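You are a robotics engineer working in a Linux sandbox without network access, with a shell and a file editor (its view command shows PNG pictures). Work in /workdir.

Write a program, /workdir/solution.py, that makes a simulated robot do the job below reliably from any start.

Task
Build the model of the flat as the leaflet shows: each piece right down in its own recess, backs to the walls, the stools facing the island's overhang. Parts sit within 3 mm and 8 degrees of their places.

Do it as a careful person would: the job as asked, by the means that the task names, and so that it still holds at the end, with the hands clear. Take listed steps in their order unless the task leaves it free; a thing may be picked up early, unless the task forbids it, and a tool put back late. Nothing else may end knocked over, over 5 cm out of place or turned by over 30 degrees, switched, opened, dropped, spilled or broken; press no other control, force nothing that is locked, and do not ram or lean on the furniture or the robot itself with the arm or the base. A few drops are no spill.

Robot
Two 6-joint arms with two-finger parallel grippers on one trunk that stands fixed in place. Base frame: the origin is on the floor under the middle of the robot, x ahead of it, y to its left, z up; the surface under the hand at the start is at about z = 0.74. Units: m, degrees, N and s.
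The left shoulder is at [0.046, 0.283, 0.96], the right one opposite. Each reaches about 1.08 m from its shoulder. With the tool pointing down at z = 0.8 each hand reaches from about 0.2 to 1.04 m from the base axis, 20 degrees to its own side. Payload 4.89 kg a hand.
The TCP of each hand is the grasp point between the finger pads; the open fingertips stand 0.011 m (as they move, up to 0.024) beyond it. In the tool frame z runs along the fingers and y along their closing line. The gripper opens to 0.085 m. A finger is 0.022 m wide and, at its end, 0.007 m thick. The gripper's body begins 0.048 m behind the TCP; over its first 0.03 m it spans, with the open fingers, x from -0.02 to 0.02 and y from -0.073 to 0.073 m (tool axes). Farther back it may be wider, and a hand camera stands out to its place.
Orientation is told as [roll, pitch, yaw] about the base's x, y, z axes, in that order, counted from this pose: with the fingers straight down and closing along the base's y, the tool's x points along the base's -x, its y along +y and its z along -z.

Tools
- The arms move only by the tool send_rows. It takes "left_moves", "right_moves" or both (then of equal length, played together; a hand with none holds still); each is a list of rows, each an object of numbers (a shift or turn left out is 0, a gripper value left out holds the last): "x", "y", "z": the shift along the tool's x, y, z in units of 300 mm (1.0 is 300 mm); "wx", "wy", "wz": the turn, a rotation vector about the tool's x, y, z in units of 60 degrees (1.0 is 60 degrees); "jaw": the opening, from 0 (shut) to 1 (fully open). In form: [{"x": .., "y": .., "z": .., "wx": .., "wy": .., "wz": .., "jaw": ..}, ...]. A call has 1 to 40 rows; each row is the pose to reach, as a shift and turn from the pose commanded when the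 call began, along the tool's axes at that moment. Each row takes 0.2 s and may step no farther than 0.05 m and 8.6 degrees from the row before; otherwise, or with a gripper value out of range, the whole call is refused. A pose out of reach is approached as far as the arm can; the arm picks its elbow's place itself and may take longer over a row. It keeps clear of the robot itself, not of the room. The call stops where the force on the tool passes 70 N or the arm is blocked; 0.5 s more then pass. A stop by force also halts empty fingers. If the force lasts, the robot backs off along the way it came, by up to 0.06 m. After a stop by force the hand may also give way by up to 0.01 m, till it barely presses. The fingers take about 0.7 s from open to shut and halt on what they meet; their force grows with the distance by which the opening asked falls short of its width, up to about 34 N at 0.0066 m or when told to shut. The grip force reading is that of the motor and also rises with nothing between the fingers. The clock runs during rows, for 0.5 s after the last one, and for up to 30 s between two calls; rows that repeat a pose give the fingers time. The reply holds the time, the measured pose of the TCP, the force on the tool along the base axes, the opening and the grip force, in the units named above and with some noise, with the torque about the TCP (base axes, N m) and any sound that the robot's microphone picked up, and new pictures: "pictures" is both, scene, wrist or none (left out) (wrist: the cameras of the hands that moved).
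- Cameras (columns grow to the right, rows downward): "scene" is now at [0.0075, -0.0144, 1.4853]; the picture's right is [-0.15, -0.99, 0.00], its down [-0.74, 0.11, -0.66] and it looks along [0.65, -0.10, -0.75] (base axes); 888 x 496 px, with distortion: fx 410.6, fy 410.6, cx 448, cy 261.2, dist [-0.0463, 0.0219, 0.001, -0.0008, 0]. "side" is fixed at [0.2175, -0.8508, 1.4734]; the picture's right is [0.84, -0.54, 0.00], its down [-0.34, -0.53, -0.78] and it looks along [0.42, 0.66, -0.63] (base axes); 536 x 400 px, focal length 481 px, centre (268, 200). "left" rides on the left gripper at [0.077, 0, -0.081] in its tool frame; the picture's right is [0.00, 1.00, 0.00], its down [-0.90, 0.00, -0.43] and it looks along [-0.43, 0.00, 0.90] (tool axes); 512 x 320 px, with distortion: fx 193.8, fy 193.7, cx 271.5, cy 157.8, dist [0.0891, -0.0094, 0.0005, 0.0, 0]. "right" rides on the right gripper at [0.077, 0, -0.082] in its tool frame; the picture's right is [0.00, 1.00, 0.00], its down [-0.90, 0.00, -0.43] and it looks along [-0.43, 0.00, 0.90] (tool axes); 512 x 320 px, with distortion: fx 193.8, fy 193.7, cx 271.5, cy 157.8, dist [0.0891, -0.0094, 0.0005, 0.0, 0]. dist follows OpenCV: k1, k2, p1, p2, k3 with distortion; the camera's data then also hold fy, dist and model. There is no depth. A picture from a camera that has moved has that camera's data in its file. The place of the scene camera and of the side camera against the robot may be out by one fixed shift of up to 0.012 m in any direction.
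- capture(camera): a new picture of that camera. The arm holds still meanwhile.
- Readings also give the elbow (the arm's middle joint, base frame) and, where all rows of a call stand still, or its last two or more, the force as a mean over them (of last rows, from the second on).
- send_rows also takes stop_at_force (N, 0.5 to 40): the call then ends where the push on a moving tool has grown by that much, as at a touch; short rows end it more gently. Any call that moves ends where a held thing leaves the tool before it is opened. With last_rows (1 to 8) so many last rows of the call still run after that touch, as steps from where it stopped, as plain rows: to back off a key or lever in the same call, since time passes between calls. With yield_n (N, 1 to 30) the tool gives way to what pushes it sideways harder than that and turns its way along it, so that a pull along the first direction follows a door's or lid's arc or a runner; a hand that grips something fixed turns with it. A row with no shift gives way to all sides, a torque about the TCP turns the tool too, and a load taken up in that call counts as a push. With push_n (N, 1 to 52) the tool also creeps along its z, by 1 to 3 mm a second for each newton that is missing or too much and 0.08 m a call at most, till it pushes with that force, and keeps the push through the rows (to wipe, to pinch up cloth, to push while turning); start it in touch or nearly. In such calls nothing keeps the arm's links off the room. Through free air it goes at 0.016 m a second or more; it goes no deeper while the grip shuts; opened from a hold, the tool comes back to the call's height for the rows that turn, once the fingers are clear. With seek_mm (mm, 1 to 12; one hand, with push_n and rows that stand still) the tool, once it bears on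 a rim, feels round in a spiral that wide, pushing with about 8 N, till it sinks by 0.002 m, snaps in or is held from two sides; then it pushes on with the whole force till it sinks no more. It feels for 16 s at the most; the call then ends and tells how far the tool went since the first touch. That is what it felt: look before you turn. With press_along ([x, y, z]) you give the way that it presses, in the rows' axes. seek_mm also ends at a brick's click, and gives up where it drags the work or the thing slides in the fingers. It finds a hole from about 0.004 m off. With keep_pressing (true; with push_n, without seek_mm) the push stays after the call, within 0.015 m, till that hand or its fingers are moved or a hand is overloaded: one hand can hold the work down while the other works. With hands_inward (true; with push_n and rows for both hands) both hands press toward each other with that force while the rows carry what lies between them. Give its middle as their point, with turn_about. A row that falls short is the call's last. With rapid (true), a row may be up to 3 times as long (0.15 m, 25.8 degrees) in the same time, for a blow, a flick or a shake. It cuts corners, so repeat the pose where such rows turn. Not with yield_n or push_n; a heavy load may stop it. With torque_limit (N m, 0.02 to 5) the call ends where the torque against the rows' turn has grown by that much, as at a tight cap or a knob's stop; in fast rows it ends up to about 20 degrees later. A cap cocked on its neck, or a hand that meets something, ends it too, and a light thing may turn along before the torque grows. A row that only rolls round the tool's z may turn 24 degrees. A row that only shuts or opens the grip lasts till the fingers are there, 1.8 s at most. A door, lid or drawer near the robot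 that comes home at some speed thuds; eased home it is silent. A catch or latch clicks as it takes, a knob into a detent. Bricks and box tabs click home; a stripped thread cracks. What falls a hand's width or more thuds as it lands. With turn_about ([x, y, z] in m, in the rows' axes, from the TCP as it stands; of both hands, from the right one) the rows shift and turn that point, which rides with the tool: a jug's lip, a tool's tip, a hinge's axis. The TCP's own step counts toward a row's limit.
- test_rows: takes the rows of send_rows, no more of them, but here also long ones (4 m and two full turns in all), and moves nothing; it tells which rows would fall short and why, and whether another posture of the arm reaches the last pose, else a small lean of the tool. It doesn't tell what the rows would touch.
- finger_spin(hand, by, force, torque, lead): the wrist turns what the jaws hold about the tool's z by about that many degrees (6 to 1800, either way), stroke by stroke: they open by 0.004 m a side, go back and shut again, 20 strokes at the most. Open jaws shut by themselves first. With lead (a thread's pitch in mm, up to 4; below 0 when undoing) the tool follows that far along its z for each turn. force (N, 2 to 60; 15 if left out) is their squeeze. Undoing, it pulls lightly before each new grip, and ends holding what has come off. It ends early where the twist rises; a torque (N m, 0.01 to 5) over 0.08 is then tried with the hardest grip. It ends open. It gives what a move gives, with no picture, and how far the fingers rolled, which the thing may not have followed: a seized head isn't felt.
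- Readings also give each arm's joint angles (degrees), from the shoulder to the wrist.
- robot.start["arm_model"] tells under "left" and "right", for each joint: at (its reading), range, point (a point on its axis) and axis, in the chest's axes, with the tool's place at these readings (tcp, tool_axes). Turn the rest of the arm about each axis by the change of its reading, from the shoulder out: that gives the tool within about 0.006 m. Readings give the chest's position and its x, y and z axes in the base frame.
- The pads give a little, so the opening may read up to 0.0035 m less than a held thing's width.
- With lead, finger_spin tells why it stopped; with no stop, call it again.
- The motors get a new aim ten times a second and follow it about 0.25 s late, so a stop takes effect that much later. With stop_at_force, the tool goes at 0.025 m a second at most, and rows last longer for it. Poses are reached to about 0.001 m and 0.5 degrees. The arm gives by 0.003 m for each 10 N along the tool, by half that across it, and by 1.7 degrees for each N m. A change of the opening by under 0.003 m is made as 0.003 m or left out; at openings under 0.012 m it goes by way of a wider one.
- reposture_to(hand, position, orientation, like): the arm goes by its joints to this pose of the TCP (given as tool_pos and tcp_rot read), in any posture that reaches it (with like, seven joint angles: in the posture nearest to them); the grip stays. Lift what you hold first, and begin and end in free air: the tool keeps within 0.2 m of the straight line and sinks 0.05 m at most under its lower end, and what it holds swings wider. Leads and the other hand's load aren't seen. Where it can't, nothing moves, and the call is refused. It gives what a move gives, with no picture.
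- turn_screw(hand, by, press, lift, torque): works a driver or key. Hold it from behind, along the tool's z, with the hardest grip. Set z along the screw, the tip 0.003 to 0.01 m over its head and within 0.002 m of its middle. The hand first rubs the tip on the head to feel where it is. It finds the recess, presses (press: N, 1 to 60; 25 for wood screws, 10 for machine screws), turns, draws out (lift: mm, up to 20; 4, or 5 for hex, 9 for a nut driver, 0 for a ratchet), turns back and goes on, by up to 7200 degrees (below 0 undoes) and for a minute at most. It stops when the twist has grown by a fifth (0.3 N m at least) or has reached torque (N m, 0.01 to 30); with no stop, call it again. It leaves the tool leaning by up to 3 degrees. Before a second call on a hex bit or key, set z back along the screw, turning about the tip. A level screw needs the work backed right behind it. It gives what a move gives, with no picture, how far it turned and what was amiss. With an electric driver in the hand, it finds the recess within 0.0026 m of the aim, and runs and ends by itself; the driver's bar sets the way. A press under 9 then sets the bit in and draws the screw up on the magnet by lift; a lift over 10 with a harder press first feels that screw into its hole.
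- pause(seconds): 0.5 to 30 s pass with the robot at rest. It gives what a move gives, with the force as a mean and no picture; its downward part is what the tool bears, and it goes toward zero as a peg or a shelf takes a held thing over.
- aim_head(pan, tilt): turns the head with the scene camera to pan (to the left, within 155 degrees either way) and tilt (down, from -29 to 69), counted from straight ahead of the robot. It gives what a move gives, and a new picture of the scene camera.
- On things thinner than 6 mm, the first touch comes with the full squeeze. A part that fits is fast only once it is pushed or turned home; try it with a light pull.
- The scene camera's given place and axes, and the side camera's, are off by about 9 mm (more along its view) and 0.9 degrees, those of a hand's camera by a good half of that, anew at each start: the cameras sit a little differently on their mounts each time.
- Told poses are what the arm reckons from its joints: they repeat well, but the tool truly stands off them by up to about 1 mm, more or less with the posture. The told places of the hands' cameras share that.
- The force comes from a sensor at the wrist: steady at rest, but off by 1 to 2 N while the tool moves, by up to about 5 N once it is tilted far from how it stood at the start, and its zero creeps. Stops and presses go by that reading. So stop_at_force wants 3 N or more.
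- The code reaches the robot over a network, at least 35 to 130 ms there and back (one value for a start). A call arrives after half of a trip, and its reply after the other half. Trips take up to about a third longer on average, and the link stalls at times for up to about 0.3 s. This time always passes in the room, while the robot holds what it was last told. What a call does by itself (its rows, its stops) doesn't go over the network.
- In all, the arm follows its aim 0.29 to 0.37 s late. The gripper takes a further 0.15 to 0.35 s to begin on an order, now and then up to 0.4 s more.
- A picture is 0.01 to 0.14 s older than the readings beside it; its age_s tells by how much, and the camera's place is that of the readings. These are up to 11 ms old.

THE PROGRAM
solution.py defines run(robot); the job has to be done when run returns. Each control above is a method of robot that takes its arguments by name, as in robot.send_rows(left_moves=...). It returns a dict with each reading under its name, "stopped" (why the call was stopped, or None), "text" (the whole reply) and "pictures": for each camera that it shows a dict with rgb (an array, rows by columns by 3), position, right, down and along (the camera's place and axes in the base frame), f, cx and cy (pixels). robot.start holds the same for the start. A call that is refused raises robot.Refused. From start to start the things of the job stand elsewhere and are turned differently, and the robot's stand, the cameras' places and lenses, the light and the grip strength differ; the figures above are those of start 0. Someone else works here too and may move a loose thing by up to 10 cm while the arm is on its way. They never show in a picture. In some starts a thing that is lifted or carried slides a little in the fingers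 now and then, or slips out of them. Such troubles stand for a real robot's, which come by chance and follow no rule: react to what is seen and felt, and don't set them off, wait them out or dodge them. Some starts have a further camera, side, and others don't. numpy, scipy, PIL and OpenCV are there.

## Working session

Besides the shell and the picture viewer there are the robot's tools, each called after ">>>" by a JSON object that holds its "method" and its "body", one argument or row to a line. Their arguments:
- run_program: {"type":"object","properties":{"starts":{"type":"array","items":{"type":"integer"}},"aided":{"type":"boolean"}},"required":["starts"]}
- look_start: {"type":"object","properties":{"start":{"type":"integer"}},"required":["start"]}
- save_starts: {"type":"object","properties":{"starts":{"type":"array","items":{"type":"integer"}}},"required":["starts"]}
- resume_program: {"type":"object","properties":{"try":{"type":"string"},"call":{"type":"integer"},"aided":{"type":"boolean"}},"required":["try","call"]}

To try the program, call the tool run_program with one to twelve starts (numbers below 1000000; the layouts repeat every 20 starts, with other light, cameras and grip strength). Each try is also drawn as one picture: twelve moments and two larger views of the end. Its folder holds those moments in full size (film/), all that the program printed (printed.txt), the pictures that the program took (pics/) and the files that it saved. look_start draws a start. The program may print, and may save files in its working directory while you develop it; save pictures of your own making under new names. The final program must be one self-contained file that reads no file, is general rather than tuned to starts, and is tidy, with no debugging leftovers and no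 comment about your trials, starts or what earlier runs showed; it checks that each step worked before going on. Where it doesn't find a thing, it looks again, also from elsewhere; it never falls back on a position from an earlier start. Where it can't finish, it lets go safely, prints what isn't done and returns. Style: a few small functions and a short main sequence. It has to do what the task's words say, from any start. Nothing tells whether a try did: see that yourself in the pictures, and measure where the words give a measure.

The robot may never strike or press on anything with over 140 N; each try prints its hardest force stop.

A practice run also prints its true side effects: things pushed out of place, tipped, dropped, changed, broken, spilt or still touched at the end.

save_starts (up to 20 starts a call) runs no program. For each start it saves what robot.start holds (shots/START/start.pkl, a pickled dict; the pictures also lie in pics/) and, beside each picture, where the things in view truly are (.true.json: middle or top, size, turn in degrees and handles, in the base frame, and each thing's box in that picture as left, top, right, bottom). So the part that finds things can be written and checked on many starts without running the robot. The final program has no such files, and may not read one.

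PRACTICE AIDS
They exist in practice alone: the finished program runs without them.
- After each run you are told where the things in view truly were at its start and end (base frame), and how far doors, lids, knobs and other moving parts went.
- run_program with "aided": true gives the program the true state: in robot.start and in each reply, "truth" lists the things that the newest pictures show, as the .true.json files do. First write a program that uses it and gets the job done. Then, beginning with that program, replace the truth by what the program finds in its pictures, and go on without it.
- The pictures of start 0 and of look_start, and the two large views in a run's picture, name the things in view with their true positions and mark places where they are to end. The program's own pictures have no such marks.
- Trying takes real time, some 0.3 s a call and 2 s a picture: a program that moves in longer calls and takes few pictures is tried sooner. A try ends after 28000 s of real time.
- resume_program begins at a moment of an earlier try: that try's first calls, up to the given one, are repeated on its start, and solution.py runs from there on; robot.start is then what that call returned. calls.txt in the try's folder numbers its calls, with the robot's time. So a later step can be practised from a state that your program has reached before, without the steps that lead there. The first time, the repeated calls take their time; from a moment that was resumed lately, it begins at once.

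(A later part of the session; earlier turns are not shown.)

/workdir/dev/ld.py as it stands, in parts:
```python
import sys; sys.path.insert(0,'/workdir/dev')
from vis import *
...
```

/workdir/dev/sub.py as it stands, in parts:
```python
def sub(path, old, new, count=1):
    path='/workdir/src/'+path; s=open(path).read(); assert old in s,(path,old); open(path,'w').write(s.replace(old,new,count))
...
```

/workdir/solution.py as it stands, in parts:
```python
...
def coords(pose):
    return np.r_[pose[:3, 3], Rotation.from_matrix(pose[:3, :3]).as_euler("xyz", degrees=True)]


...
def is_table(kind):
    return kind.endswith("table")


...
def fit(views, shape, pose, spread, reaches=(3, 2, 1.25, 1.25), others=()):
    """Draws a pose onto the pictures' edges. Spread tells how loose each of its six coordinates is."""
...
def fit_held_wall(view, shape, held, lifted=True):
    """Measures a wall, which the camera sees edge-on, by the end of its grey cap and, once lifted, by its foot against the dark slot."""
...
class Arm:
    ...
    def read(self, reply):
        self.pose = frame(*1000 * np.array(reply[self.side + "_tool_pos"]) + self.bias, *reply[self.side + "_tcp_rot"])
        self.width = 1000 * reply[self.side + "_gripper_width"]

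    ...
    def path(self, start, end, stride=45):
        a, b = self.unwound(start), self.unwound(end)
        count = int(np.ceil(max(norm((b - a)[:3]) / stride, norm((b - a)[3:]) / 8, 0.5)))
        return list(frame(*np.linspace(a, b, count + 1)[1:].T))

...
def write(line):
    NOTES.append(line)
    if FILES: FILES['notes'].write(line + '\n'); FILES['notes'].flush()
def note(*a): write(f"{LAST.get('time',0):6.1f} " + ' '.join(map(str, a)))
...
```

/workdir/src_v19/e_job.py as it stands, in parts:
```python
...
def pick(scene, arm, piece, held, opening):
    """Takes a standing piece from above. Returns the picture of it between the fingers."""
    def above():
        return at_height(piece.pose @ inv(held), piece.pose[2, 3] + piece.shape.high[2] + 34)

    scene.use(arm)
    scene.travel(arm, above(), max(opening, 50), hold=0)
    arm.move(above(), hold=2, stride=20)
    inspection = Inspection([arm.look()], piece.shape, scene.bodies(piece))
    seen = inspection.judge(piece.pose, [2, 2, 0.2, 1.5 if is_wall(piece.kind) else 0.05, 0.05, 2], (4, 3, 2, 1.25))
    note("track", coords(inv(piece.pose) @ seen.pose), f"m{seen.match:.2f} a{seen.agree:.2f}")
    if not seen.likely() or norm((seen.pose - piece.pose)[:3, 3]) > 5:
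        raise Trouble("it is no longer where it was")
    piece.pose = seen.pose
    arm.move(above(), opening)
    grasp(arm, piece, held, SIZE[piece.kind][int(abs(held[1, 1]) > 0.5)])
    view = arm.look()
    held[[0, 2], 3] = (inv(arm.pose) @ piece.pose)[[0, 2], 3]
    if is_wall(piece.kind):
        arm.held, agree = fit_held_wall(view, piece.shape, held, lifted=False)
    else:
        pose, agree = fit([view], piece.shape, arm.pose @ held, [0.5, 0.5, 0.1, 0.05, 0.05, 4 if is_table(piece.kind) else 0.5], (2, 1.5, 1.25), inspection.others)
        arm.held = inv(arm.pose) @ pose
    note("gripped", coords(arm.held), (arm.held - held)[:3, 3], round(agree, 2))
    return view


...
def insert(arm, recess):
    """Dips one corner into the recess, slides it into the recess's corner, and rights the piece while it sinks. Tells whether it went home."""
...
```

```bash
cd /workdir; sed -n 331,620p src/e_job.py; cat src/f_main.py src/y_spy.py src/z_dev.py
```

```text
        return False
    held = frame(z=-max(0, touch - dip)) @ held
    z, low = min(touch, dip) - 0.6, 2.5 - RECESS_DEPTH
    slide = [hand(inset, inset, z) for inset in (1.5, 0.5, -0.5, -1.5, -1.5)]
    sink = [hand(-1.5, -1.5, z + (low - z) * t, 1 - t) for t in (0.2, 0.4, 0.6, 0.8, 1)]
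    right = [hand(-1.5, -1.5 + t, low, 0, 1 - t) for t in (0.25, 0.5, 0.75, 1)]
    if arm.send(slide + sink + right, stop_at_force=12):
        note("   jam", round(height(), 1))
        return False
    arm.send([hand(-0.7, -0.5, low - k, 0, 0) for k in range(1, 9)], stop_at_force=7)
    note("   down", round(height(), 1))
    return height() < 2 - RECESS_DEPTH


def place(scene, piece, arm, held, opening):
    """Takes a standing piece to its recess and sets it in."""
    note("grip", piece.kind, arm.side, coords(held), opening)
    grasp_view, low = pick(scene, arm, piece, held, opening), 18 if is_wall(piece.kind) else 14
    gripped = arm.held
    arm.rise(16, 6)
    for _ in range(2):
        scene.travel(arm, hover(scene, arm, low))
        measure(scene, arm, grasp_view, gripped)
        arm.move(hover(scene, arm, max(low, (arm.pose @ arm.held)[2, 3] - BASE_Z)), stride=5, hold=0)
        arm.move(hover(scene, arm, low), stride=5, hold=2, stop_at_force=6)
        if insert(arm, measure(scene, arm, grasp_view, gripped)):
            release(arm)
            piece.placed = True
            return
        arm.rise(20, 6)
    raise Trouble("it does not go into its recess")


# ---------------------------------------------------------------- setting things right

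STANCES = [frame(), frame(roll=90), frame(roll=-90), frame(roll=180), frame(pitch=90), frame(pitch=-90)]


@dataclass
class Grip:
    merit: float
    hand: np.ndarray
    width: float
    opening: float


def free_place(scene, arm, piece, grip, stance):
    """A pose on bare table, in this stance, where the hand can leave the piece and from where it can go on to its recess; None if there is none."""
    shape, others, count = piece.shape, scene.bodies(piece), 3000
    middles = RANDOM.uniform(scene.rim.min(0), scene.rim.max(0), (count, 3))
    goals = frame(*middles.T[:2], 0, 0, 0, RANDOM.uniform(0, 360, count)) @ frame(*-carry(stance, shape.middle)[:2]) @ resting(shape, stance)
    onward = np.any([(np.abs(other.stretch(middles) - 500) < 220) & (other.stretch(scene.seat(piece)[:3, 3]) < 780) for other in scene.arms], axis=0)
    goals = goals[onward & arm.reaches(goals @ grip.hand, 1000) & arm.reaches(goals @ grip.hand @ frame(z=45))]
    goals = goals[Ground(others, 10).gap(goals @ grip.hand, hand_cloud(grip.opening)) > -1]
    points = cloud([(shape.low, shape.high)], 25)
    room = np.max([margin * (Ground(others, margin).gap(goals, points) > -1) for margin in (20, 35, 50, 70, 90)], axis=0)
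    room = np.minimum(room, 2 * inside(scene.rim, carry(goals, shape.corners)).min(1) - 80)
    hands, start = goals @ grip.hand, arm.pose if arm.piece else piece.pose @ grip.hand
    cost = norm((hands - start)[:, :3, 3], axis=1) + np.abs(arm.posture(hands)[1] - arm.posture(start)[1]) - 250 * np.log(np.maximum(room, 1))
    return goals[room > 10][cost[room > 10].argmin()] if (room > 10).any() else None


def set_down(scene, arm, goal):
    """Carries the held piece to the goal, lowers it till it touches and lets go."""
    arm.rise(16, 6)
    scene.travel(arm, goal @ inv(arm.held))
    arm.move(frame(z=14) @ goal @ inv(arm.held), stride=5, hold=0, stop_at_force=6)
    arm.send([frame(z=z) @ goal @ inv(arm.held) for z in span(-8, 12, 1.25)[::-1]], stop_at_force=4)
    note("   set down", coords(arm.pose @ arm.held))
    release(arm)


def grips(shape, situations, play=12):
    """Grips on a shape, the best first. In each situation, a pose of the shape with the ground round it, the hand points downward and is clear."""
    poses, count, found = np.array([pose for pose, _ in situations]), 12000, []
    for axis in np.flatnonzero(shape.high - shape.low < 81):
        width, tips = (shape.high - shape.low)[axis], RANDOM.uniform(shape.low - 3, shape.high + 3, (count, 3))
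        tips[:, axis], opening = shape.middle[axis], min(85, width + play)
        across = (frame(yaw=90), frame(), frame(roll=90))[axis] @ frame(pitch=RANDOM.uniform(0, 360, count), yaw=RANDOM.choice([0, 180], count))
        hands = frame(*tips.T) @ across @ frame(z=tip_depth(width))
        hands = hands[tilt(poses[:, None] @ hands).max(0) < 70]
        pads = carry(hands, grid([1.3 - width / 2, width / 2 - 1.3], span(-10, 10, 2.5), span(1, 25, 2.5) - tip_depth(width))[:, [1, 0, 2]])
        touch = np.any([((pads >= low) & (pads <= high)).all(2) for low, high in shape.bounds], axis=0)
        area = 6.25 * np.logical_and(*np.split(touch, 2, axis=1)).sum(1)
        merit = np.log(np.clip(area, 1, 250)) - np.square(tilt(poses[:, None] @ hands) / 50).sum(0) - norm(hands[:, :3, 3] - shape.middle, axis=1) / 150
        best, wide = np.flatnonzero(area > 25), hand_cloud(opening)
        points = np.vstack([hand_cloud(width + 3), wide, *(wide[::3] + [0, 0, back] for back in (20, 45, 80, 120))])
        for some in (points[::9], points):
            for pose, ground in situations:
                best = best[ground.gap(pose @ hands[best], some) > 1]
            best = best[np.argsort(-merit[best])[:1500]]
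        best = best[in_parts(lambda part: shape.gap(carry(part, points)).min(1), hands[best], 100) > 1]
        found += [Grip(merit[i], hands[i], width, opening) for i in best]
    return sorted(found, key=lambda grip: -grip.merit)


def take(scene, arm, piece, grip):
    """Takes a piece in any attitude, coming in along the fingers."""
    scene.travel(arm, piece.pose @ grip.hand @ frame(z=120), grip.opening, hold=0)
    arm.move(piece.pose @ grip.hand @ frame(z=120), stride=15, hold=0)
    arm.move(piece.pose @ grip.hand @ frame(z=45), stride=5, hold=1, stop_at_force=8)
    grasp(arm, piece, inv(grip.hand), grip.width)


def turn_over(scene, piece, stance, ground, play):
    """Moves a piece to a free place and leaves it in this stance. Tells whether one hand could do that."""
    found = grips(piece.shape, [(piece.pose, ground), (resting(piece.shape, stance), Ground([], 0))], play)
    options = [(grip, arm) for grip in found[:600] for arm in scene.arms if arm.reaches(piece.pose @ grip.hand @ frame(z=[0, 120]), 950).all()]
    for grip, arm in sorted(options, key=lambda option: 0.3 * option[1].parked - option[0].merit)[:12]:
        goal = free_place(scene, arm, piece, grip, stance)
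        if goal is not None:
            note("turn", piece.kind, arm.side, round(grip.merit, 2), "hand", coords(piece.pose @ grip.hand), "to", coords(goal @ grip.hand), grip.width, play)
            scene.use(arm)
            take(scene, arm, piece, grip)
            set_down(scene, arm, goal)
            return True
    return False


def meeting(scene, piece, left, right, ground):
    """A pose of the piece, low over the table, at which both hands have these grips and lean apart alike; None if there is none."""
    up, side = unit(left.hand[:3, 2] + right.hand[:3, 2]), unit(left.hand[:3, 2] - right.hand[:3, 2])
    attitude = np.eye(4)
    attitude[:3, :3] = np.cross(side, up), side, up
    poses = frame(*grid(span(440, 680, 30), span(-120, 120, 40), [900]).T) @ attitude @ frame(*-piece.shape.middle)
    points = np.vstack([cloud([(piece.shape.low, piece.shape.high)], 15), carry(left.hand, hand_cloud(85)), carry(right.hand, hand_cloud(85))])
    poses = frame(z=25 - ground.gap(poses, points)) @ poses
    poses = poses[np.all([arm.reaches(poses @ grip.hand @ frame(z=back)) for arm, grip in zip(scene.arms, (left, right)) for back in (0, 120)], axis=0)]
    middles = carry(poses, piece.shape.middle)
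    return poses[np.argmax(np.minimum(inside(scene.rim, middles), 150) - middles[:, 2] - np.abs(middles[:, 1]) / 5)] if len(poses) else None


def hand_over(scene, piece, ground, play):
    """Stands a long piece up: one hand lifts it as it lies, and the other takes it from there by its top. Tells whether there was a way."""
    firsts = grips(piece.shape, [(piece.pose, ground)], play)
    firsts = [grip for grip in firsts if grip.merit > 3.5 and any(arm.reaches(piece.pose @ grip.hand @ frame(z=[0, 120]), 950).all() for arm in scene.arms)]
    seconds = [grip for grip in grips(piece.shape, [(frame(z=TABLE_Z), Ground([], 0))], 30) if grip.merit > 3.5]
    firsts, seconds = firsts[::1 + len(firsts) // 150], seconds[::1 + len(seconds) // 150]
    pairs = [(a, b, np.degrees(np.arccos(np.clip(a.hand[:3, 2] @ b.hand[:3, 2], -1, 1)))) for a in firsts for b in seconds]
    pairs = sorted((pair for pair in pairs if 60 < pair[2] < 115), key=lambda pair: (pair[2] / 80) ** 2 - pair[0].merit - pair[1].merit)
    bodies = {grip.width: Shape(hand_parts(min(85, grip.width + 12)) + hand_parts(grip.width) + CAMERA_AND_WRIST, 99) for grip in firsts}
    clouds = {grip.width: np.vstack([hand_cloud(grip.opening), hand_cloud(grip.width)]) for grip in seconds}
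    around = Ground(scene.bodies(piece), 20)
    for a, b, _ in pairs[:6000]:
        local, points = inv(a.hand) @ b.hand, clouds[b.width]
        if bodies[a.width].hides(carry(local, points), carry(local, points + [0, 0, 60]), 10).any():
            continue
        for giver, taker in (scene.arms, scene.arms[::-1]):
            pose = meeting(scene, piece, *(a, b)[::giver.sign], around) if giver.reaches(piece.pose @ a.hand @ frame(z=[0, 120]), 950).all() else None
            if pose is None:
                continue
            note("hand over", giver.side, round(a.merit, 1), round(b.merit, 1), a.width, coords(piece.pose @ a.hand), coords(pose @ a.hand), coords(pose @ b.hand))
            scene.use(giver)
            take(scene, giver, piece, a)
            giver.rise(16, 6)
            scene.travel(giver, pose @ inv(giver.held), hold=0)
            giver.move(pose @ inv(giver.held), stride=8, hold=2)
            piece.pose = giver.pose @ giver.held
            take(scene, taker, piece, b)
            release(giver)
            giver.back_off(60)
            put_down(scene, taker)
            return True
    return False


def drag(scene, piece):
    """Presses the shut fingers on a piece and draws it some way to where it has more room."""
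    shape, others = piece.shape, scene.bodies(piece)
    ground, points = Ground(others, 0), cloud([(shape.low, shape.high)], 8)
    middle = carry(piece.pose, shape.middle)
    spots = middle + np.insert(RANDOM.normal(size=(40, 2)) * np.linspace(0, 22, 40)[:, None], 2, 150, 1)
    spots[:, 2] -= 300 * shape.entries(carry(inv(piece.pose), spots), carry(inv(piece.pose), spots - [0, 0, 300])).min(1)
    options = []
    for heading in span(0, 350, 10):
        shifts = frame(yaw=heading) @ frame(x=span(0, 200, 5)) @ frame(yaw=-heading)
        gaps = ground.gap(shifts @ piece.pose, points)
        clear = (gaps > min(gaps[0], 0) - 3) & (inside(scene.rim, carry(shifts, middle)) > 70)
        shifts = shifts[:np.argmin(np.r_[clear, False])]
        if len(shifts) > 3:
            room = [min(30, clearance(carry(shift @ piece.pose, points[::3]), others)) - i / 5 for i, shift in enumerate(shifts)]
            options.append((max(room) + len(shifts) / 10 + RANDOM.normal(0, 2), shifts[:np.clip(np.argmax(room) + 1, 4, 17)]))
    around, hand = Ground(others, 3), hand_cloud(0)
    for _, shifts in sorted(options, key=lambda option: -option[0]):
        for spot, arm in product(spots[spots[:, 2] > TABLE_Z], sorted(scene.arms, key=lambda arm: arm.parked)):
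            hands = shifts[:, None] @ frame(*spot[:2], spot[2] + tip_depth(0), 0, 0, span(0, 330, 30))
            free = arm.reaches(hands).all(0) & (around.gap(hands, hand) > -1).all(0)
            if free.any():
                hands = hands[:, np.argmin(np.abs(arm.posture(hands[0])[1]) + 999 * ~free)]
                note("drag", piece.kind, arm.side, coords(hands[0]), (hands[-1] - hands[0])[:2, 3])
                scene.use(arm)
                scene.travel(arm, frame(z=50) @ hands[0], 0, hold=0)
                arm.move(frame(z=20) @ hands[0], stride=10, hold=0, stop_at_force=6)
                arm.send([frame(z=z) @ hands[0] for z in span(-10, 18, 2)[::-1]], stop_at_force=4)
                arm.send([shift @ arm.pose for shift in np.repeat(shifts, 2, 0)], push_n=5)
                arm.rise(40)
                piece.pose, piece.racked = shifts[-1] @ piece.pose, False
                return
    raise Trouble("no grip on it is free")


def set_right(scene, piece):
    """Stands up a piece that lies, leans or is out of reach; failing that, turns it part way, or at least moves it clear of the rest."""
    stances = STANCES[1:3] if is_wall(piece.kind) else [STANCES[i] for i in (4, 5, 1, 2)]
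    for margin, play in ((2, 12), (0, 6), (-3, 5)):
        ground = Ground(scene.bodies(piece), margin)
        if turn_over(scene, piece, STANCES[0], ground, play) or play == 12 and SIZE[piece.kind][0] > 60 and hand_over(scene, piece, ground, play):
            return
        if any(turn_over(scene, piece, stance, ground, play) for stance in stances):
            return
    drag(scene, piece)


def put_down(scene, arm):
    """Leaves the held piece on a free place, upright if the grip allows."""
    scene.use(arm)
    for stance in STANCES:
        goal = free_place(scene, arm, arm.piece, Grip(0, inv(arm.held), arm.width, min(85, arm.width + 12)), stance)
        if goal is not None:
            return set_down(scene, arm, goal)
    raise Trouble("there is no room to put it down")


def free_hands(scene):
    """Puts down whatever a hand still holds: on a free place or, failing that, straight below."""
    for arm in scene.arms:
        with suppress(Trouble):
            if arm.piece:
                put_down(scene, arm)
        with suppress(Trouble):
            if arm.piece:
                drop = carry(arm.pose @ arm.held, arm.piece.shape.corners)[:, 2].min() - TABLE_Z + 5
                arm.send(arm.path(arm.pose, frame(z=-drop) @ arm.pose, max(4, drop / 38)), stop_at_force=4)
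                release(arm)


def advance(scene, piece):
    """Does the next thing that a piece needs. Walls in the way of furniture come out first, and after failures it tries another way."""
    walls = [] if is_wall(piece.kind) else [other for other in scene.neighbours(piece, piece.pose, scene.seat(piece)) if is_wall(other.kind)]
    if walls:
        piece = walls[-1]
        piece.pose, piece.placed = scene.seat(piece), False
    scene.doubt(scene.neighbours(piece, piece.pose))
    piece.unsure, usual = True, piece.failures % 3 < 2
    grip = usual and tilt(piece.pose) < 8 and not scene.on_base(piece) and choose_grip(scene, piece)
    if grip:
        place(scene, piece, *grip)
    elif usual or tilt(piece.pose) < 40:
        set_right(scene, piece)
    else:
        drag(scene, piece)


def next_piece(scene):
    """The last piece that may have moved since it was looked at, else the first that is not yet in its recess."""
    pieces = [piece for piece in scene.pieces if piece.effort < 30]
    return next(iter([piece for piece in pieces[::-1] if piece.unsure] + [piece for piece in pieces if not piece.placed]), None)


def build(scene):
    """Looks at one piece after another. A piece is worked on when its turn has come, or when it lies about on the base."""
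    for _ in range(500):
        piece = next_piece(scene)
        if piece is None:
            return
        try:
            scene.locate(piece)
            piece.unsure = False
            if piece is next_piece(scene) or not piece.placed and scene.on_base(piece):
                piece.effort += 1
                advance(scene, piece)
                piece.failures = 0
        except Trouble as trouble:
            note(f"TROUBLE {piece.kind}: {trouble}")
            free_hands(scene)
            scene.doubt(scene.pieces)
            piece.failures += 1
            piece.effort += 15 if isinstance(trouble, Lost) else 1


def run(robot):
    scene = Scene(robot)
    try:
        scene.overview()
        for arm in scene.arms:
            scene.calibrate(arm)
        scene.survey()
        build(scene)
        scene.doubt(scene.pieces)
        build(scene)
    except Trouble as trouble:
        print("Stopped:", trouble)
    for arm in scene.arms:
        with suppress(Trouble):
            if scene.base is not None:
                scene.park(arm)
    missing = [piece.kind for piece in scene.pieces if piece.unsure or not piece.placed]
    print("Not in place: " + ", ".join(missing) if missing else "All pieces sit in their recesses.")



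import pickle, time, traceback, warnings, resource
warnings.simplefilter('ignore')
np.set_printoptions(suppress=True, linewidth=220, precision=1)
TRUTHS, LAST, NOTES, EVENTS, FILES = [], {}, [], [], {}
def write(line):
    NOTES.append(line)
    if FILES: FILES['notes'].write(line + '\n'); FILES['notes'].flush()
def note(*a): write(f"{LAST.get('time',0):6.1f} " + ' '.join(map(str, a)))
_calibrate, MOUNTS = Scene.calibrate, ({}, {}, {})
def calibrate(self, arm):
    _calibrate(self, arm)
    for table, value in zip(MOUNTS, (arm.mount, self.base, arm.camera)): table[arm.side] = value
    pickle.dump(MOUNTS, open('mounts.pkl', 'wb')); pickle.dump(self.leaflet, open('leaflet.pkl', 'wb'))
Scene.calibrate = calibrate
def true_kind(name): return name.replace('model ', '').replace(' model', '')
def note_truth(piece, pose, inspection, expected):
    names = {id(s): k for k, s in [*SHAPES.items(), ('board', BOARD), ('leaflet', LEAFLET), ('stand', STAND), *zip(('rack0', 'rack1'), RACKS)]}
    EVENTS.append(dict(kind=piece.kind, pose=pose, expected=expected, placed=piece.placed, pics=[len(TRUTHS) - 2, len(TRUTHS) - 1], others=[(names[id(s)], p) for s, p in inspection.others]))
    T = [t for e in TRUTHS[-2:] for t in e or [] if true_kind(t['name']) == piece.kind]
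    if T:
        c = carry(pose, piece.shape.middle); t = min(T, key=lambda t: norm(np.array(t['centre']) * 1000 - c)); EVENTS[-1]['truth'] = t
        note('   truth', c - np.array(t['centre']) * 1000, 'yaw', round(wrap(coords(pose)[5] - t['yaw'])), 'tilt', round(tilt(pose)), t.get('tilt', 0))
    if FILES: pickle.dump(EVENTS, open('events.pkl', 'wb'))
_follow = Arm.follow
def follow(self, poses, width=None, **options):
    try: _follow(self, poses, width, **options)
    except Trouble as t:
        if 'short' in str(t): note('      short: at', coords(self.pose), 'end', coords(poses[-1]), LAST[self.side + '_joint angles'], LAST['text'][:120].replace('\n', ' '))
        raise
Arm.follow = follow
class Spy:
    def __init__(s, robot): s.r = robot; s.start = robot.start; s.Refused = robot.Refused; LAST.update(robot.start)
    def __getattr__(s, name):
        def call(**k):
            r = getattr(s.r, name)(**k)
            if name in ('capture', 'aim_head'):
                cam = k.get('camera', 'scene'); TRUTHS.append(r.get('truth'))
                pickle.dump(dict(cam=cam, pic=r['pictures'][cam], truth=r.get('truth'), state={q: v for q, v in LAST.items() if q not in ('pictures', 'truth', 'arm_model', 'text')}), FILES['log']); FILES['log'].flush()
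                write(f'        pic {len(TRUTHS) - 1}')
            if name not in ('capture', 'test_rows'):
                LAST.update(r)
                side = 'left' if 'left_moves' in k else 'right'
                if r['stopped']: note('      stop', r['stopped'][:170], r[side + '_ft_force'])
            return r
        return call
def spied(main):
    def run(robot):
        t = time.process_time(); FILES.update(notes=open('notes.txt', 'w'), log=open('log.pks', 'wb'))
        try: main(Spy(robot))
        except Exception:
            write(traceback.format_exc()); print(traceback.format_exc()[-700:])
        finally:
            print('cpu', round(time.process_time() - t), 'MB', resource.getrusage(0).ru_maxrss // 1024, 'troubles', sum('TROUBLE' in n for n in NOTES))
    return run
run = spied(run)
```

```bash
cd /workdir; cat dev/sub.py; cat > final.py <<'EOF'
import re, glob, ast
parts = []
for name in sorted(glob.glob('/workdir/src/[a-f]_*.py')):
    lines = [l.rstrip() for l in open(name).read().splitlines() if not re.match(r'\s*note(_truth)?\(', l)]
    parts.append('\n'.join(lines).strip('\n'))
text = '\n\n\n'.join(parts) + '\n'
ast.parse(text)
open('/workdir/solution.py', 'w').write(text)
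print(len(text.splitlines()), 'lines')
EOF
python - <<'EOF'
import sys; sys.path.insert(0,'/workdir/dev')
from sub import sub
sub('e_job.py', 'arm.held, agree = fit_held_wall(view, piece.shape, held, lifted=False)', 'arm.held = fit_held_wall(view, piece.shape, held, lifted=False)[0]')
sub('e_job.py', '''        pose, agree = fit([view], piece.shape, arm.pose @ held, [0.5, 0.5, 0.1, 0.05, 0.05, 4 if is_table(piece.kind) else 0.5], (2, 1.5, 1.25), inspection.others)
        arm.held = inv(arm.pose) @ pose
    note("gripped", coords(arm.held), (arm.held - held)[:3, 3], round(agree, 2))''', '''        spread = [0.5, 0.5, 0.1, 0.05, 0.05, 4 if is_table(piece.kind) else 0.5]
        arm.held = inv(arm.pose) @ fit([view], piece.shape, arm.pose @ held, spread, (2, 1.5, 1.25), inspection.others)[0]
    note("gripped", coords(arm.held), (arm.held - held)[:3, 3])''')
sub('e_job.py', '''            note(f"TROUBLE {piece.kind}: {trouble}")
''', '''            note(f"TROUBLE {piece.kind}: {trouble}")
            print(f"Setback with the {piece.kind}: {trouble}.")
''')
EOF
python final.py
python - <<'EOF'
import ast, builtins, sys
src=open('/workdir/solution.py').read(); tree=ast.parse(src)
# unused locals / unused globals / undefined names
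loads={n.id for n in ast.walk(tree) if isinstance(n,ast.Name) and isinstance(n.ctx,ast.Load)}
attrs={n.attr for n in ast.walk(tree) if isinstance(n,ast.Attribute) and isinstance(n.ctx,ast.Load)}
for n in tree.body:
    if isinstance(n,(ast.FunctionDef,ast.ClassDef)) and n.name not in loads: print('unused def',n.name)
    if isinstance(n,ast.Assign):
        for t in ast.walk(n):
            if isinstance(t,ast.Name) and isinstance(t.ctx,ast.Store) and t.id not in loads: print('unused global',t.id)
    if isinstance(n,ast.ClassDef):
        for m in n.body:
            if isinstance(m,ast.FunctionDef) and m.name not in attrs and m.name!='__init__': print('unused method',n.name,m.name)
for f in ast.walk(tree):
    if isinstance(f,ast.FunctionDef):
        st={n.id for n in ast.walk(f) if isinstance(n,ast.Name) and isinstance(n.ctx,ast.Store)}|{a.arg for a in f.args.args}
        ld={n.id for n in ast.walk(f) if isinstance(n,ast.Name) and isinstance(n.ctx,ast.Load)}
        u=st-ld-{'_','self'}
        if u: print('unused in',f.name,u)
sattrs={n.attr for n in ast.walk(tree) if isinstance(n,ast.Attribute) and isinstance(n.ctx,ast.Store)}
print('attrs never read',sattrs-attrs)
stores={n.id for n in ast.walk(tree) if isinstance(n,ast.Name) and isinstance(n.ctx,ast.Store)}|{n.name for n in ast.walk(tree) if isinstance(n,(ast.FunctionDef,ast.ClassDef))}|{a.arg for a in ast.walk(tree) if isinstance(a,ast.arg)}|{(a.asname or a.name) for a in ast.walk(tree) if isinstance(a,ast.alias)}|{h.name for h in ast.walk(tree) if isinstance(h,ast.ExceptHandler)}
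print('undefined',loads-stores-set(dir(builtins)))
print('max line',max(map(len,src.splitlines())))
sys.path.insert(0,'/workdir'); import solution; print('import ok')
EOF
```

```text
def sub(path, old, new, count=1):
    path='/workdir/src/'+path; s=open(path).read(); assert old in s,(path,old); open(path,'w').write(s.replace(old,new,count))
def between(path, a, b, new):
    path='/workdir/src/'+path; s=open(path).read(); i=s.index(a); j=s.index(b,i+1) if b else len(s); open(path,'w').write(s[:i]+new+s[j:])
1546 lines
unused in outline {'eye'}
attrs never read set()
undefined set()
max line 189
import ok
```

```bash
cd /workdir; python - <<'EOF'
import sys; sys.path.insert(0,'/workdir/dev')
from sub import sub
sub('e_job.py', '''        except Trouble as trouble:
            note(f"TROUBLE''', '''        except (Trouble, ValueError, cv2.error) as trouble:  # a fit that finds no edges at all raises the latter two
            note(f"TROUBLE''')
EOF
python final.py; tail -50 solution.py; cp solution.py final_v1.py
```

```text
1546 lines
        set_right(scene, piece)
    else:
        drag(scene, piece)


def next_piece(scene):
    """The last piece that may have moved since it was looked at, else the first that is not yet in its recess."""
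    pieces = [piece for piece in scene.pieces if piece.effort < 30]
    return next(iter([piece for piece in pieces[::-1] if piece.unsure] + [piece for piece in pieces if not piece.placed]), None)


def build(scene):
    """Looks at one piece after another. A piece is worked on when its turn has come, or when it lies about on the base."""
    for _ in range(500):
        piece = next_piece(scene)
        if piece is None:
            return
        try:
            scene.locate(piece)
            piece.unsure = False
            if piece is next_piece(scene) or not piece.placed and scene.on_base(piece):
                piece.effort += 1
                advance(scene, piece)
                piece.failures = 0
        except (Trouble, ValueError, cv2.error) as trouble:  # a fit that finds no edges at all raises the latter two
            print(f"Setback with the {piece.kind}: {trouble}.")
            free_hands(scene)
            scene.doubt(scene.pieces)
            piece.failures += 1
            piece.effort += 15 if isinstance(trouble, Lost) else 1


def run(robot):
    scene = Scene(robot)
    try:
        scene.overview()
        for arm in scene.arms:
            scene.calibrate(arm)
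        scene.survey()
        build(scene)
        scene.doubt(scene.pieces)
        build(scene)
    except Trouble as trouble:
        print("Stopped:", trouble)
    for arm in scene.arms:
        with suppress(Trouble):
            if scene.base is not None:
                scene.park(arm)
    missing = [piece.kind for piece in scene.pieces if piece.unsure or not piece.placed]
    print("Not in place: " + ", ".join(missing) if missing else "All pieces sit in their recesses.")
```

>>> {"method": "run_program", "body": {
  "starts": [100,101,102,103,104,105,106,107,108]
}}

```text
start 100: the program ran to its end; ended at 1237 s after 572 calls; force stops 0; side effects: none; picture: runs/024_start100/film.png
truly, at the start (base frame, m): model base middle [0.665, -0.151, 0.751], turned -87.0 degrees; model hob unit middle [0.433, -0.194, 0.761], turned -102.0 degrees; model fridge unit middle [0.503, -0.416, 0.772], turned 103.0 degrees; model island middle [0.502, -0.19, 0.768], turned -89.0 degrees; model stool middle [0.494, -0.108, 0.762], turned 66.0 degrees; model stool middle [0.435, 0.032, 0.762], turned 142.0 degrees; model tv unit middle [0.467, 0.14, 0.761], turned -79.0 degrees; model sofa middle [0.533, 0.196, 0.758], turned 79.0 degrees; large model table middle [0.437, -0.053, 0.752], turned 134.0 degrees; small model table middle [0.518, -0.034, 0.754], turned -132.0 degrees; model balcony wall middle [0.749, 0.221, 0.792], turned -108.0 degrees; model window wall middle [0.752, -0.534, 0.792], turned -67.0 degrees; panelled model wall middle [0.797, 0.205, 0.792], turned -108.0 degrees; blue model wall middle [0.654, 0.252, 0.792], turned -108.0 degrees; marble model wall middle [0.706, -0.553, 0.792], turned -67.0 degrees; cream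 model wall middle [0.702, 0.236, 0.792], turned -108.0 degrees
truly, at the end (base frame, m): model base middle [0.665, -0.151, 0.751], turned -87.0 degrees; model hob unit middle [0.688, -0.338, 0.775], turned -177.0 degrees; model fridge unit middle [0.605, -0.28, 0.786], turned 93.0 degrees; model island middle [0.71, -0.247, 0.782], turned 3.0 degrees; model stool middle [0.686, -0.212, 0.776], turned 3.0 degrees; model stool middle [0.729, -0.21, 0.776], turned 3.0 degrees; model tv unit middle [0.733, -0.089, 0.775], turned -87.0 degrees; model sofa middle [0.598, -0.059, 0.772], turned 93.0 degrees; large model table middle [0.648, -0.08, 0.766], turned -177.0 degrees; small model table middle [0.644, -0.031, 0.768], turned -87.0 degrees; model balcony wall middle [0.656, 0.055, 0.794], turned -177.0 degrees; model window wall middle [0.674, -0.357, 0.794], turned 3.0 degrees; panelled model wall middle [0.746, -0.036, 0.794], turned 93.0 degrees; blue model wall middle [0.755, -0.223, 0.794], turned -87.0 degrees; marble model wall middle [0.759, -0.309, 0.794], turned -88.0 degrees; cream model wall middle [0.574, -0.035, 0.794], turned -87.0 degrees
solution.py:745: UserWarning: Gimbal lock detected. Setting third angle to zero since it is not possible to uniquely determine all angles.
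  seen = likeliest([seen, self.anywhere()], 0.04)
All pieces sit in their recesses.

start 101: the program ran to its end; ended at 1186 s after 555 calls; force stops 0; side effects: none; picture: runs/024_start101/film.png
truly, at the start (base frame, m): model base middle [0.68, -0.103, 0.751], turned -91.0 degrees; model hob unit middle [0.583, -0.419, 0.761], turned 163.0 degrees; model fridge unit middle [0.606, -0.55, 0.772], turned -40.0 degrees; model island middle [0.455, -0.199, 0.768], turned -83.0 degrees; model stool middle [0.442, -0.102, 0.762], turned 54.0 degrees; model stool middle [0.429, 0.077, 0.762], turned 160.0 degrees; model tv unit middle [0.515, 0.349, 0.761], turned 140.0 degrees; model sofa middle [0.483, 0.037, 0.758], turned -92.0 degrees; large model table middle [0.828, 0.221, 0.752], turned -164.0 degrees; small model table middle [0.524, -0.126, 0.754], turned 2.0 degrees; model balcony wall middle [0.69, 0.255, 0.792], turned -90.0 degrees; model window wall middle [0.808, -0.464, 0.792], turned -83.0 degrees; panelled model wall middle [0.74, 0.255, 0.792], turned -90.0 degrees; blue model wall middle [0.59, 0.255, 0.792], turned -90.0 degrees; marble model wall middle [0.758, -0.47, 0.792], turned -83.0 degrees; cream model wall middle [0.64, 0.255, 0.792], turned -90.0 degrees
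truly, at the end (base frame, m): model base middle [0.68, -0.103, 0.751], turned -91.0 degrees; model hob unit middle [0.692, -0.291, 0.775], turned 179.0 degrees; model fridge unit middle [0.613, -0.228, 0.786], turned 89.0 degrees; model island middle [0.719, -0.201, 0.782], turned -1.0 degrees; model stool middle [0.741, -0.166, 0.776], turned -1.0 degrees; model stool middle [0.698, -0.165, 0.776], turned -1.0 degrees; model tv unit middle [0.751, -0.045, 0.775], turned -91.0 degrees; model sofa middle [0.619, -0.006, 0.772], turned 89.0 degrees; large model table middle [0.668, -0.031, 0.766], turned 89.0 degrees; small model table middle [0.666, 0.019, 0.768], turned -91.0 degrees; model balcony wall middle [0.684, 0.103, 0.794], turned -1.0 degrees; model window wall middle [0.677, -0.309, 0.794], turned -1.0 degrees; panelled model wall middle [0.768, 0.007, 0.794], turned -91.0 degrees; blue model wall middle [0.765, -0.18, 0.794], turned -91.0 degrees; marble model wall middle [0.764, -0.267, 0.794], turned 89.0 degrees; cream model wall middle [0.596, 0.018, 0.794], turned -91.0 degrees
solution.py:745: UserWarning: Gimbal lock detected. Setting third angle to zero since it is not possible to uniquely determine all angles.
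  seen = likeliest([seen, self.anywhere()], 0.04)
All pieces sit in their recesses.

start 102: the program ran to its end; ended at 1248 s after 574 calls; force stops 0; side effects: none; picture: runs/024_start102/film.png
truly, at the start (base frame, m): model base middle [0.644, -0.149, 0.751], turned -86.0 degrees; model hob unit middle [0.422, -0.343, 0.761], turned 125.0 degrees; model fridge unit middle [0.479, -0.512, 0.772], turned -1.0 degrees; model island middle [0.431, -0.21, 0.768], turned -165.0 degrees; model stool middle [0.492, -0.121, 0.762], turned 4.0 degrees; model stool middle [0.443, -0.045, 0.762], turned -113.0 degrees; model tv unit middle [0.478, 0.295, 0.761], turned 171.0 degrees; model sofa middle [0.399, 0.075, 0.758], turned -36.0 degrees; large model table middle [0.489, 0.181, 0.752], turned 47.0 degrees; small model table middle [0.412, -0.15, 0.754], turned 129.0 degrees; model balcony wall middle [0.705, 0.252, 0.792], turned -67.0 degrees; model window wall middle [0.704, -0.514, 0.792], turned -68.0 degrees; panelled model wall middle [0.751, 0.271, 0.792], turned -67.0 degrees; blue model wall middle [0.613, 0.213, 0.792], turned -67.0 degrees; marble model wall middle [0.658, -0.533, 0.792], turned -68.0 degrees; cream model wall middle [0.659, 0.233, 0.792], turned -67.0 degrees
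truly, at the end (base frame, m): model base middle [0.644, -0.149, 0.751], turned -87.0 degrees; model hob unit middle [0.67, -0.335, 0.775], turned -176.0 degrees; model fridge unit middle [0.586, -0.279, 0.786], turned 94.0 degrees; model island middle [0.69, -0.244, 0.782], turned 3.0 degrees; model stool middle [0.709, -0.206, 0.776], turned 4.0 degrees; model stool middle [0.665, -0.209, 0.776], turned 4.0 degrees; model tv unit middle [0.71, -0.085, 0.775], turned -86.0 degrees; model sofa middle [0.576, -0.057, 0.772], turned 93.0 degrees; large model table middle [0.626, -0.078, 0.766], turned 93.0 degrees; small model table middle [0.62, -0.028, 0.768], turned -175.0 degrees; model balcony wall middle [0.631, 0.057, 0.794], turned 4.0 degrees; model window wall middle [0.656, -0.354, 0.794], turned 4.0 degrees; panelled model wall middle [0.722, -0.033, 0.794], turned -87.0 degrees; blue model wall middle [0.734, -0.219, 0.794], turned -87.0 degrees; marble model wall middle [0.739, -0.305, 0.794], turned -86.0 degrees; cream model wall middle [0.551, -0.034, 0.794], turned -87.0 degrees
Setback with the hob unit: it is no longer where it was.
solution.py:745: UserWarning: Gimbal lock detected. Setting third angle to zero since it is not possible to uniquely determine all angles.
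  seen = likeliest([seen, self.anywhere()], 0.04)
All pieces sit in their recesses.

start 103: the program ran to its end; ended at 1135 s after 548 calls; force stops 0; side effects: none; picture: runs/024_start103/film.png
truly, at the start (base frame, m): model base middle [0.645, -0.306, 0.751], turned -91.0 degrees; model hob unit middle [0.555, -0.647, 0.761], turned -45.0 degrees; model fridge unit middle [0.516, -0.744, 0.772], turned 2.0 degrees; model island middle [0.501, -0.292, 0.768], turned -94.0 degrees; model stool middle [0.476, -0.156, 0.762], turned 86.0 degrees; model stool middle [0.441, -0.266, 0.762], turned 175.0 degrees; model tv unit middle [0.511, 0.112, 0.761], turned 1.0 degrees; model sofa middle [0.466, -0.022, 0.758], turned -112.0 degrees; large model table middle [0.544, 0.052, 0.752], turned 58.0 degrees; small model table middle [0.435, -0.112, 0.754], turned -30.0 degrees; model balcony wall middle [0.752, 0.078, 0.792], turned -123.0 degrees; model window wall middle [0.722, -0.667, 0.792], turned -91.0 degrees; panelled model wall middle [0.794, 0.051, 0.792], turned -123.0 degrees; blue model wall middle [0.667, 0.132, 0.792], turned -123.0 degrees; marble model wall middle [0.672, -0.666, 0.792], turned -91.0 degrees; cream model wall middle [0.709, 0.105, 0.792], turned -123.0 degrees
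truly, at the end (base frame, m): model base middle [0.645, -0.307, 0.751], turned -91.0 degrees; model hob unit middle [0.657, -0.494, 0.775], turned 179.0 degrees; model fridge unit middle [0.577, -0.432, 0.786], turned 89.0 degrees; model island middle [0.684, -0.405, 0.782], turned -1.0 degrees; model stool middle [0.662, -0.368, 0.776], turned -1.0 degrees; model stool middle [0.706, -0.369, 0.776], turned 0.0 degrees; model tv unit middle [0.717, -0.247, 0.775], turned -91.0 degrees; model sofa middle [0.585, -0.209, 0.772], turned 89.0 degrees; large model table middle [0.633, -0.235, 0.766], turned 89.0 degrees; small model table middle [0.632, -0.184, 0.768], turned -1.0 degrees; model balcony wall middle [0.649, -0.101, 0.794], turned 179.0 degrees; model window wall middle [0.641, -0.512, 0.794], turned -1.0 degrees; panelled model wall middle [0.734, -0.198, 0.794], turned -91.0 degrees; blue model wall middle [0.73, -0.383, 0.794], turned 89.0 degrees; marble model wall middle [0.728, -0.47, 0.794], turned -91.0 degrees; cream model wall middle [0.562, -0.184, 0.794], turned -91.0 degrees
solution.py:745: UserWarning: Gimbal lock detected. Setting third angle to zero since it is not possible to uniquely determine all angles.
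  seen = likeliest([seen, self.anywhere()], 0.04)
All pieces sit in their recesses.

start 104: the program ran to its end; ended at 1136 s after 545 calls; force stops 0; side effects: none; picture: runs/024_start104/film.png
truly, at the start (base frame, m): model base middle [0.678, -0.245, 0.751], turned -89.0 degrees; model hob unit middle [0.462, -0.363, 0.761], turned -177.0 degrees; model fridge unit middle [0.501, -0.6, 0.772], turned -34.0 degrees; model island middle [0.477, -0.275, 0.768], turned -80.0 degrees; model stool middle [0.467, -0.155, 0.762], turned -114.0 degrees; model stool middle [0.489, -0.2, 0.762], turned 144.0 degrees; model tv unit middle [0.468, 0.044, 0.761], turned -84.0 degrees; model sofa middle [0.485, 0.222, 0.758], turned -82.0 degrees; large model table middle [0.523, -0.13, 0.752], turned -168.0 degrees; small model table middle [0.418, -0.054, 0.754], turned 107.0 degrees; model balcony wall middle [0.682, 0.141, 0.792], turned -77.0 degrees; model window wall middle [0.7, -0.636, 0.792], turned -90.0 degrees; panelled model wall middle [0.73, 0.152, 0.792], turned -77.0 degrees; blue model wall middle [0.584, 0.119, 0.792], turned -77.0 degrees; marble model wall middle [0.65, -0.636, 0.792], turned -90.0 degrees; cream model wall middle [0.633, 0.13, 0.792], turned -77.0 degrees
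truly, at the end (base frame, m): model base middle [0.678, -0.245, 0.751], turned -89.0 degrees; model hob unit middle [0.694, -0.432, 0.775], turned -179.0 degrees; model fridge unit middle [0.613, -0.372, 0.786], turned 91.0 degrees; model island middle [0.719, -0.342, 0.782], turned 0.0 degrees; model stool middle [0.696, -0.306, 0.776], turned 1.0 degrees; model stool middle [0.74, -0.306, 0.776], turned 0.0 degrees; model tv unit middle [0.748, -0.185, 0.775], turned -89.0 degrees; model sofa middle [0.615, -0.149, 0.772], turned 91.0 degrees; large model table middle [0.664, -0.173, 0.766], turned -89.0 degrees; small model table middle [0.661, -0.123, 0.768], turned -179.0 degrees; model balcony wall middle [0.676, -0.039, 0.794], turned -179.0 degrees; model window wall middle [0.679, -0.451, 0.794], turned 0.0 degrees; panelled model wall middle [0.763, -0.134, 0.794], turned -89.0 degrees; blue model wall middle [0.764, -0.319, 0.794], turned 91.0 degrees; marble model wall middle [0.765, -0.406, 0.794], turned -90.0 degrees; cream model wall middle [0.591, -0.125, 0.794], turned -89.0 degrees
All pieces sit in their recesses.

start 105: the program ran to its end; ended at 1809 s after 802 calls; force stops 0; side effects: none; picture: runs/024_start105/film.png
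truly, at the start (base frame, m): model base middle [0.624, -0.309, 0.751], turned -88.0 degrees; model hob unit middle [0.431, -0.435, 0.761], turned -37.0 degrees; model fridge unit middle [0.425, -0.644, 0.772], turned -54.0 degrees; model island middle [0.397, -0.315, 0.768], turned 119.0 degrees; model stool middle [0.475, -0.213, 0.762], turned 65.0 degrees; model stool middle [0.43, -0.137, 0.762], turned -11.0 degrees; model tv unit middle [0.452, 0.156, 0.761], turned 90.0 degrees; model sofa middle [0.463, 0.022, 0.758], turned 131.0 degrees; large model table middle [0.379, -0.028, 0.752], turned -60.0 degrees; small model table middle [0.466, -0.263, 0.754], turned 99.0 degrees; model balcony wall middle [0.686, 0.07, 0.792], turned -106.0 degrees; model window wall middle [0.581, -0.688, 0.792], turned -92.0 degrees; panelled model wall middle [0.734, 0.056, 0.792], turned -106.0 degrees; blue model wall middle [0.59, 0.097, 0.792], turned -106.0 degrees; marble model wall middle [0.531, -0.686, 0.792], turned -92.0 degrees; cream model wall middle [0.638, 0.083, 0.792], turned -106.0 degrees
truly, at the end (base frame, m): model base middle [0.624, -0.309, 0.751], turned -88.0 degrees; model hob unit middle [0.647, -0.495, 0.775], turned -178.0 degrees; model fridge unit middle [0.563, -0.438, 0.786], turned 92.0 degrees; model island middle [0.668, -0.405, 0.782], turned 2.0 degrees; model stool middle [0.644, -0.37, 0.776], turned 3.0 degrees; model stool middle [0.688, -0.368, 0.776], turned 3.0 degrees; model tv unit middle [0.692, -0.246, 0.775], turned -88.0 degrees; model sofa middle [0.558, -0.215, 0.772], turned 92.0 degrees; large model table middle [0.607, -0.238, 0.766], turned 2.0 degrees; small model table middle [0.603, -0.188, 0.768],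 turned -177.0 degrees; model balcony wall middle [0.615, -0.103, 0.794], turned -178.0 degrees; model window wall middle [0.632, -0.515, 0.794], turned 2.0 degrees; panelled model wall middle [0.706, -0.195, 0.794], turned -88.0 degrees; blue model wall middle [0.713, -0.38, 0.794], turned 92.0 degrees; marble model wall middle [0.716, -0.467, 0.794], turned -88.0 degrees; cream model wall middle [0.534, -0.192, 0.794], turned -88.0 degrees
Setback with the hob unit: it slipped out of the fingers.
solution.py:745: UserWarning: Gimbal lock detected. Setting third angle to zero since it is not possible to uniquely determine all angles.
  seen = likeliest([seen, self.anywhere()], 0.04)
Setback with the window wall: it slipped out of the fingers.
Setback with the window wall: it slipped out of the fingers.
Setback with the window wall: it slipped out of the fingers.
All pieces sit in their recesses.

start 106: the program ran to its end; ended at 1262 s after 576 calls; force stops 0; side effects: none; picture: runs/024_start106/film.png
truly, at the start (base frame, m): model base middle [0.673, -0.099, 0.751], turned -87.0 degrees; model hob unit middle [0.489, -0.321, 0.761], turned -75.0 degrees; model fridge unit middle [0.523, -0.55, 0.772], turned 10.0 degrees; model island middle [0.49, -0.14, 0.768], turned -99.0 degrees; model stool middle [0.468, -0.038, 0.762], turned -88.0 degrees; model stool middle [0.495, 0.061, 0.762], turned -88.0 degrees; model tv unit middle [0.548, 0.342, 0.761], turned -147.0 degrees; model sofa middle [0.501, 0.158, 0.758], turned 111.0 degrees; large model table middle [0.448, 0.034, 0.752], turned 117.0 degrees; small model table middle [0.505, -0.217, 0.754], turned 155.0 degrees; model balcony wall middle [0.797, 0.298, 0.792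], turned -64.0 degrees; model window wall middle [0.705, -0.48, 0.792], turned -86.0 degrees; panelled model wall middle [0.842, 0.32, 0.792], turned -64.0 degrees; blue model wall middle [0.707, 0.254, 0.792], turned -64.0 degrees; marble model wall middle [0.655, -0.484, 0.792], turned -86.0 degrees; cream model wall middle [0.752, 0.276, 0.792], turned -64.0 degrees
truly, at the end (base frame, m): model base middle [0.673, -0.099, 0.751], turned -88.0 degrees; model hob unit middle [0.695, -0.285, 0.775], turned -178.0 degrees; model fridge unit middle [0.613, -0.228, 0.786], turned 92.0 degrees; model island middle [0.718, -0.194, 0.782], turned 2.0 degrees; model stool middle [0.693, -0.16, 0.776], turned 2.0 degrees; model stool middle [0.737, -0.158, 0.776], turned 2.0 degrees; model tv unit middle [0.741, -0.036, 0.775], turned -88.0 degrees; model sofa middle [0.607, -0.006, 0.772], turned 92.0 degrees; large model table middle [0.657, -0.027, 0.766], turned 92.0 degrees; small model table middle [0.652, 0.023, 0.768], turned 93.0 degrees; model balcony wall middle [0.664, 0.107, 0.794], turned 2.0 degrees; model window wall middle [0.681, -0.304, 0.794], turned 2.0 degrees; panelled model wall middle [0.755, 0.016, 0.794], turned -88.0 degrees; blue model wall middle [0.762, -0.17, 0.794], turned -87.0 degrees; marble model wall middle [0.766, -0.257, 0.794], turned 92.0 degrees; cream model wall middle [0.582, 0.019, 0.794], turned -88.0 degrees
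solution.py:745: UserWarning: Gimbal lock detected. Setting third angle to zero since it is not possible to uniquely determine all angles.
  seen = likeliest([seen, self.anywhere()], 0.04)
All pieces sit in their recesses.

start 107: the program ran to its end; ended at 1213 s after 556 calls; force stops 0; side effects: none; picture: runs/024_start107/film.png
truly, at the start (base frame, m): model base middle [0.531, -0.146, 0.751], turned -91.0 degrees; model hob unit middle [0.265, -0.138, 0.761], turned -79.0 degrees; model fridge unit middle [0.429, -0.554, 0.772], turned 67.0 degrees; model island middle [0.372, -0.163, 0.768], turned -87.0 degrees; model stool middle [0.373, -0.041, 0.762], turned -25.0 degrees; model stool middle [0.322, 0.022, 0.762], turned -136.0 degrees; model tv unit middle [0.399, 0.384, 0.761], turned 0.0 degrees; model sofa middle [0.261, 0.086, 0.758], turned -90.0 degrees; large model table middle [0.373, 0.181, 0.752], turned -93.0 degrees; small model table middle [0.374, -0.355, 0.754], turned 104.0 degrees; model balcony wall middle [0.611, 0.234, 0.792], turned -98.0 degrees; model window wall middle [0.603, -0.507, 0.792], turned -98.0 degrees; panelled model wall middle [0.66, 0.227, 0.792], turned -98.0 degrees; blue model wall middle [0.512, 0.247, 0.792], turned -98.0 degrees; marble model wall middle [0.553, -0.5, 0.792], turned -98.0 degrees; cream model wall middle [0.561, 0.24, 0.792], turned -98.0 degrees
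truly, at the end (base frame, m): model base middle [0.531, -0.146, 0.751], turned -91.0 degrees; model hob unit middle [0.542, -0.333, 0.775], turned 179.0 degrees; model fridge unit middle [0.462, -0.27, 0.786], turned 89.0 degrees; model island middle [0.57, -0.244, 0.782], turned -1.0 degrees; model stool middle [0.591, -0.208, 0.776], turned -1.0 degrees; model stool middle [0.547, -0.208, 0.776], turned -1.0 degrees; model tv unit middle [0.602, -0.086, 0.775], turned -91.0 degrees; model sofa middle [0.47, -0.049, 0.772], turned 89.0 degrees; large model table middle [0.518, -0.074, 0.766], turned -91.0 degrees; small model table middle [0.517, -0.024, 0.768], turned -179.0 degrees; model balcony wall middle [0.534, 0.06, 0.794], turned 179.0 degrees; model window wall middle [0.527, -0.352, 0.794], turned -1.0 degrees; panelled model wall middle [0.619, -0.037, 0.794], turned -91.0 degrees; blue model wall middle [0.616, -0.223, 0.794], turned -90.0 degrees; marble model wall middle [0.614, -0.309, 0.794], turned -91.0 degrees; cream model wall middle [0.446, -0.024, 0.794], turned -91.0 degrees
solution.py:745: UserWarning: Gimbal lock detected. Setting third angle to zero since it is not possible to uniquely determine all angles.
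  seen = likeliest([seen, self.anywhere()], 0.04)
All pieces sit in their recesses.

start 108: the program ran to its end; ended at 1152 s after 548 calls; force stops 0; side effects: none; picture: runs/024_start108/film.png
truly, at the start (base frame, m): model base middle [0.609, -0.246, 0.751], turned -90.0 degrees; model hob unit middle [0.458, -0.497, 0.761], turned -178.0 degrees; model fridge unit middle [0.469, -0.64, 0.772], turned -135.0 degrees; model island middle [0.435, -0.357, 0.768], turned -97.0 degrees; model stool middle [0.433, -0.208, 0.762], turned -84.0 degrees; model stool middle [0.459, -0.136, 0.762], turned -128.0 degrees; model tv unit middle [0.53, 0.209, 0.761], turned 97.0 degrees; model sofa middle [0.493, 0.085, 0.758], turned -22.0 degrees; large model table middle [0.413, -0.026, 0.752], turned -69.0 degrees; small model table middle [0.387, -0.238, 0.754], turned -105.0 degrees; model balcony wall middle [0.71, 0.139, 0.792], turned -85.0 degrees; model window wall middle [0.738, -0.612, 0.792], turned -112.0 degrees; panelled model wall middle [0.76, 0.144, 0.792], turned -85.0 degrees; blue model wall middle [0.611, 0.13, 0.792], turned -85.0 degrees; marble model wall middle [0.691, -0.593, 0.792], turned -112.0 degrees; cream model wall middle [0.661, 0.135, 0.792], turned -85.0 degrees
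truly, at the end (base frame, m): model base middle [0.609, -0.247, 0.751], turned -90.0 degrees; model hob unit middle [0.621, -0.434, 0.775], turned 179.0 degrees; model fridge unit middle [0.541, -0.371, 0.786], turned 90.0 degrees; model island middle [0.648, -0.344, 0.782], turned 0.0 degrees; model stool middle [0.626, -0.308, 0.776], turned 0.0 degrees; model stool middle [0.67, -0.309, 0.776], turned 0.0 degrees; model tv unit middle [0.679, -0.187, 0.775], turned -90.0 degrees; model sofa middle [0.547, -0.15, 0.772], turned 89.0 degrees; large model table middle [0.596, -0.175, 0.766], turned -1.0 degrees; small model table middle [0.594, -0.124, 0.768], turned 2.0 degrees; model balcony wall middle [0.61, -0.041, 0.794], turned 179.0 degrees; model window wall middle [0.606, -0.453, 0.794], turned 0.0 degrees; panelled model wall middle [0.696, -0.136, 0.794], turned -90.0 degrees; blue model wall middle [0.694, -0.322, 0.794], turned 90.0 degrees; marble model wall middle [0.694, -0.409, 0.794], turned -90.0 degrees; cream model wall middle [0.523, -0.125, 0.794], turned -91.0 degrees
solution.py:745: UserWarning: Gimbal lock detected. Setting third angle to zero since it is not possible to uniquely determine all angles.
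  seen = likeliest([seen, self.anywhere()], 0.04)
All pieces sit in their recesses.
```

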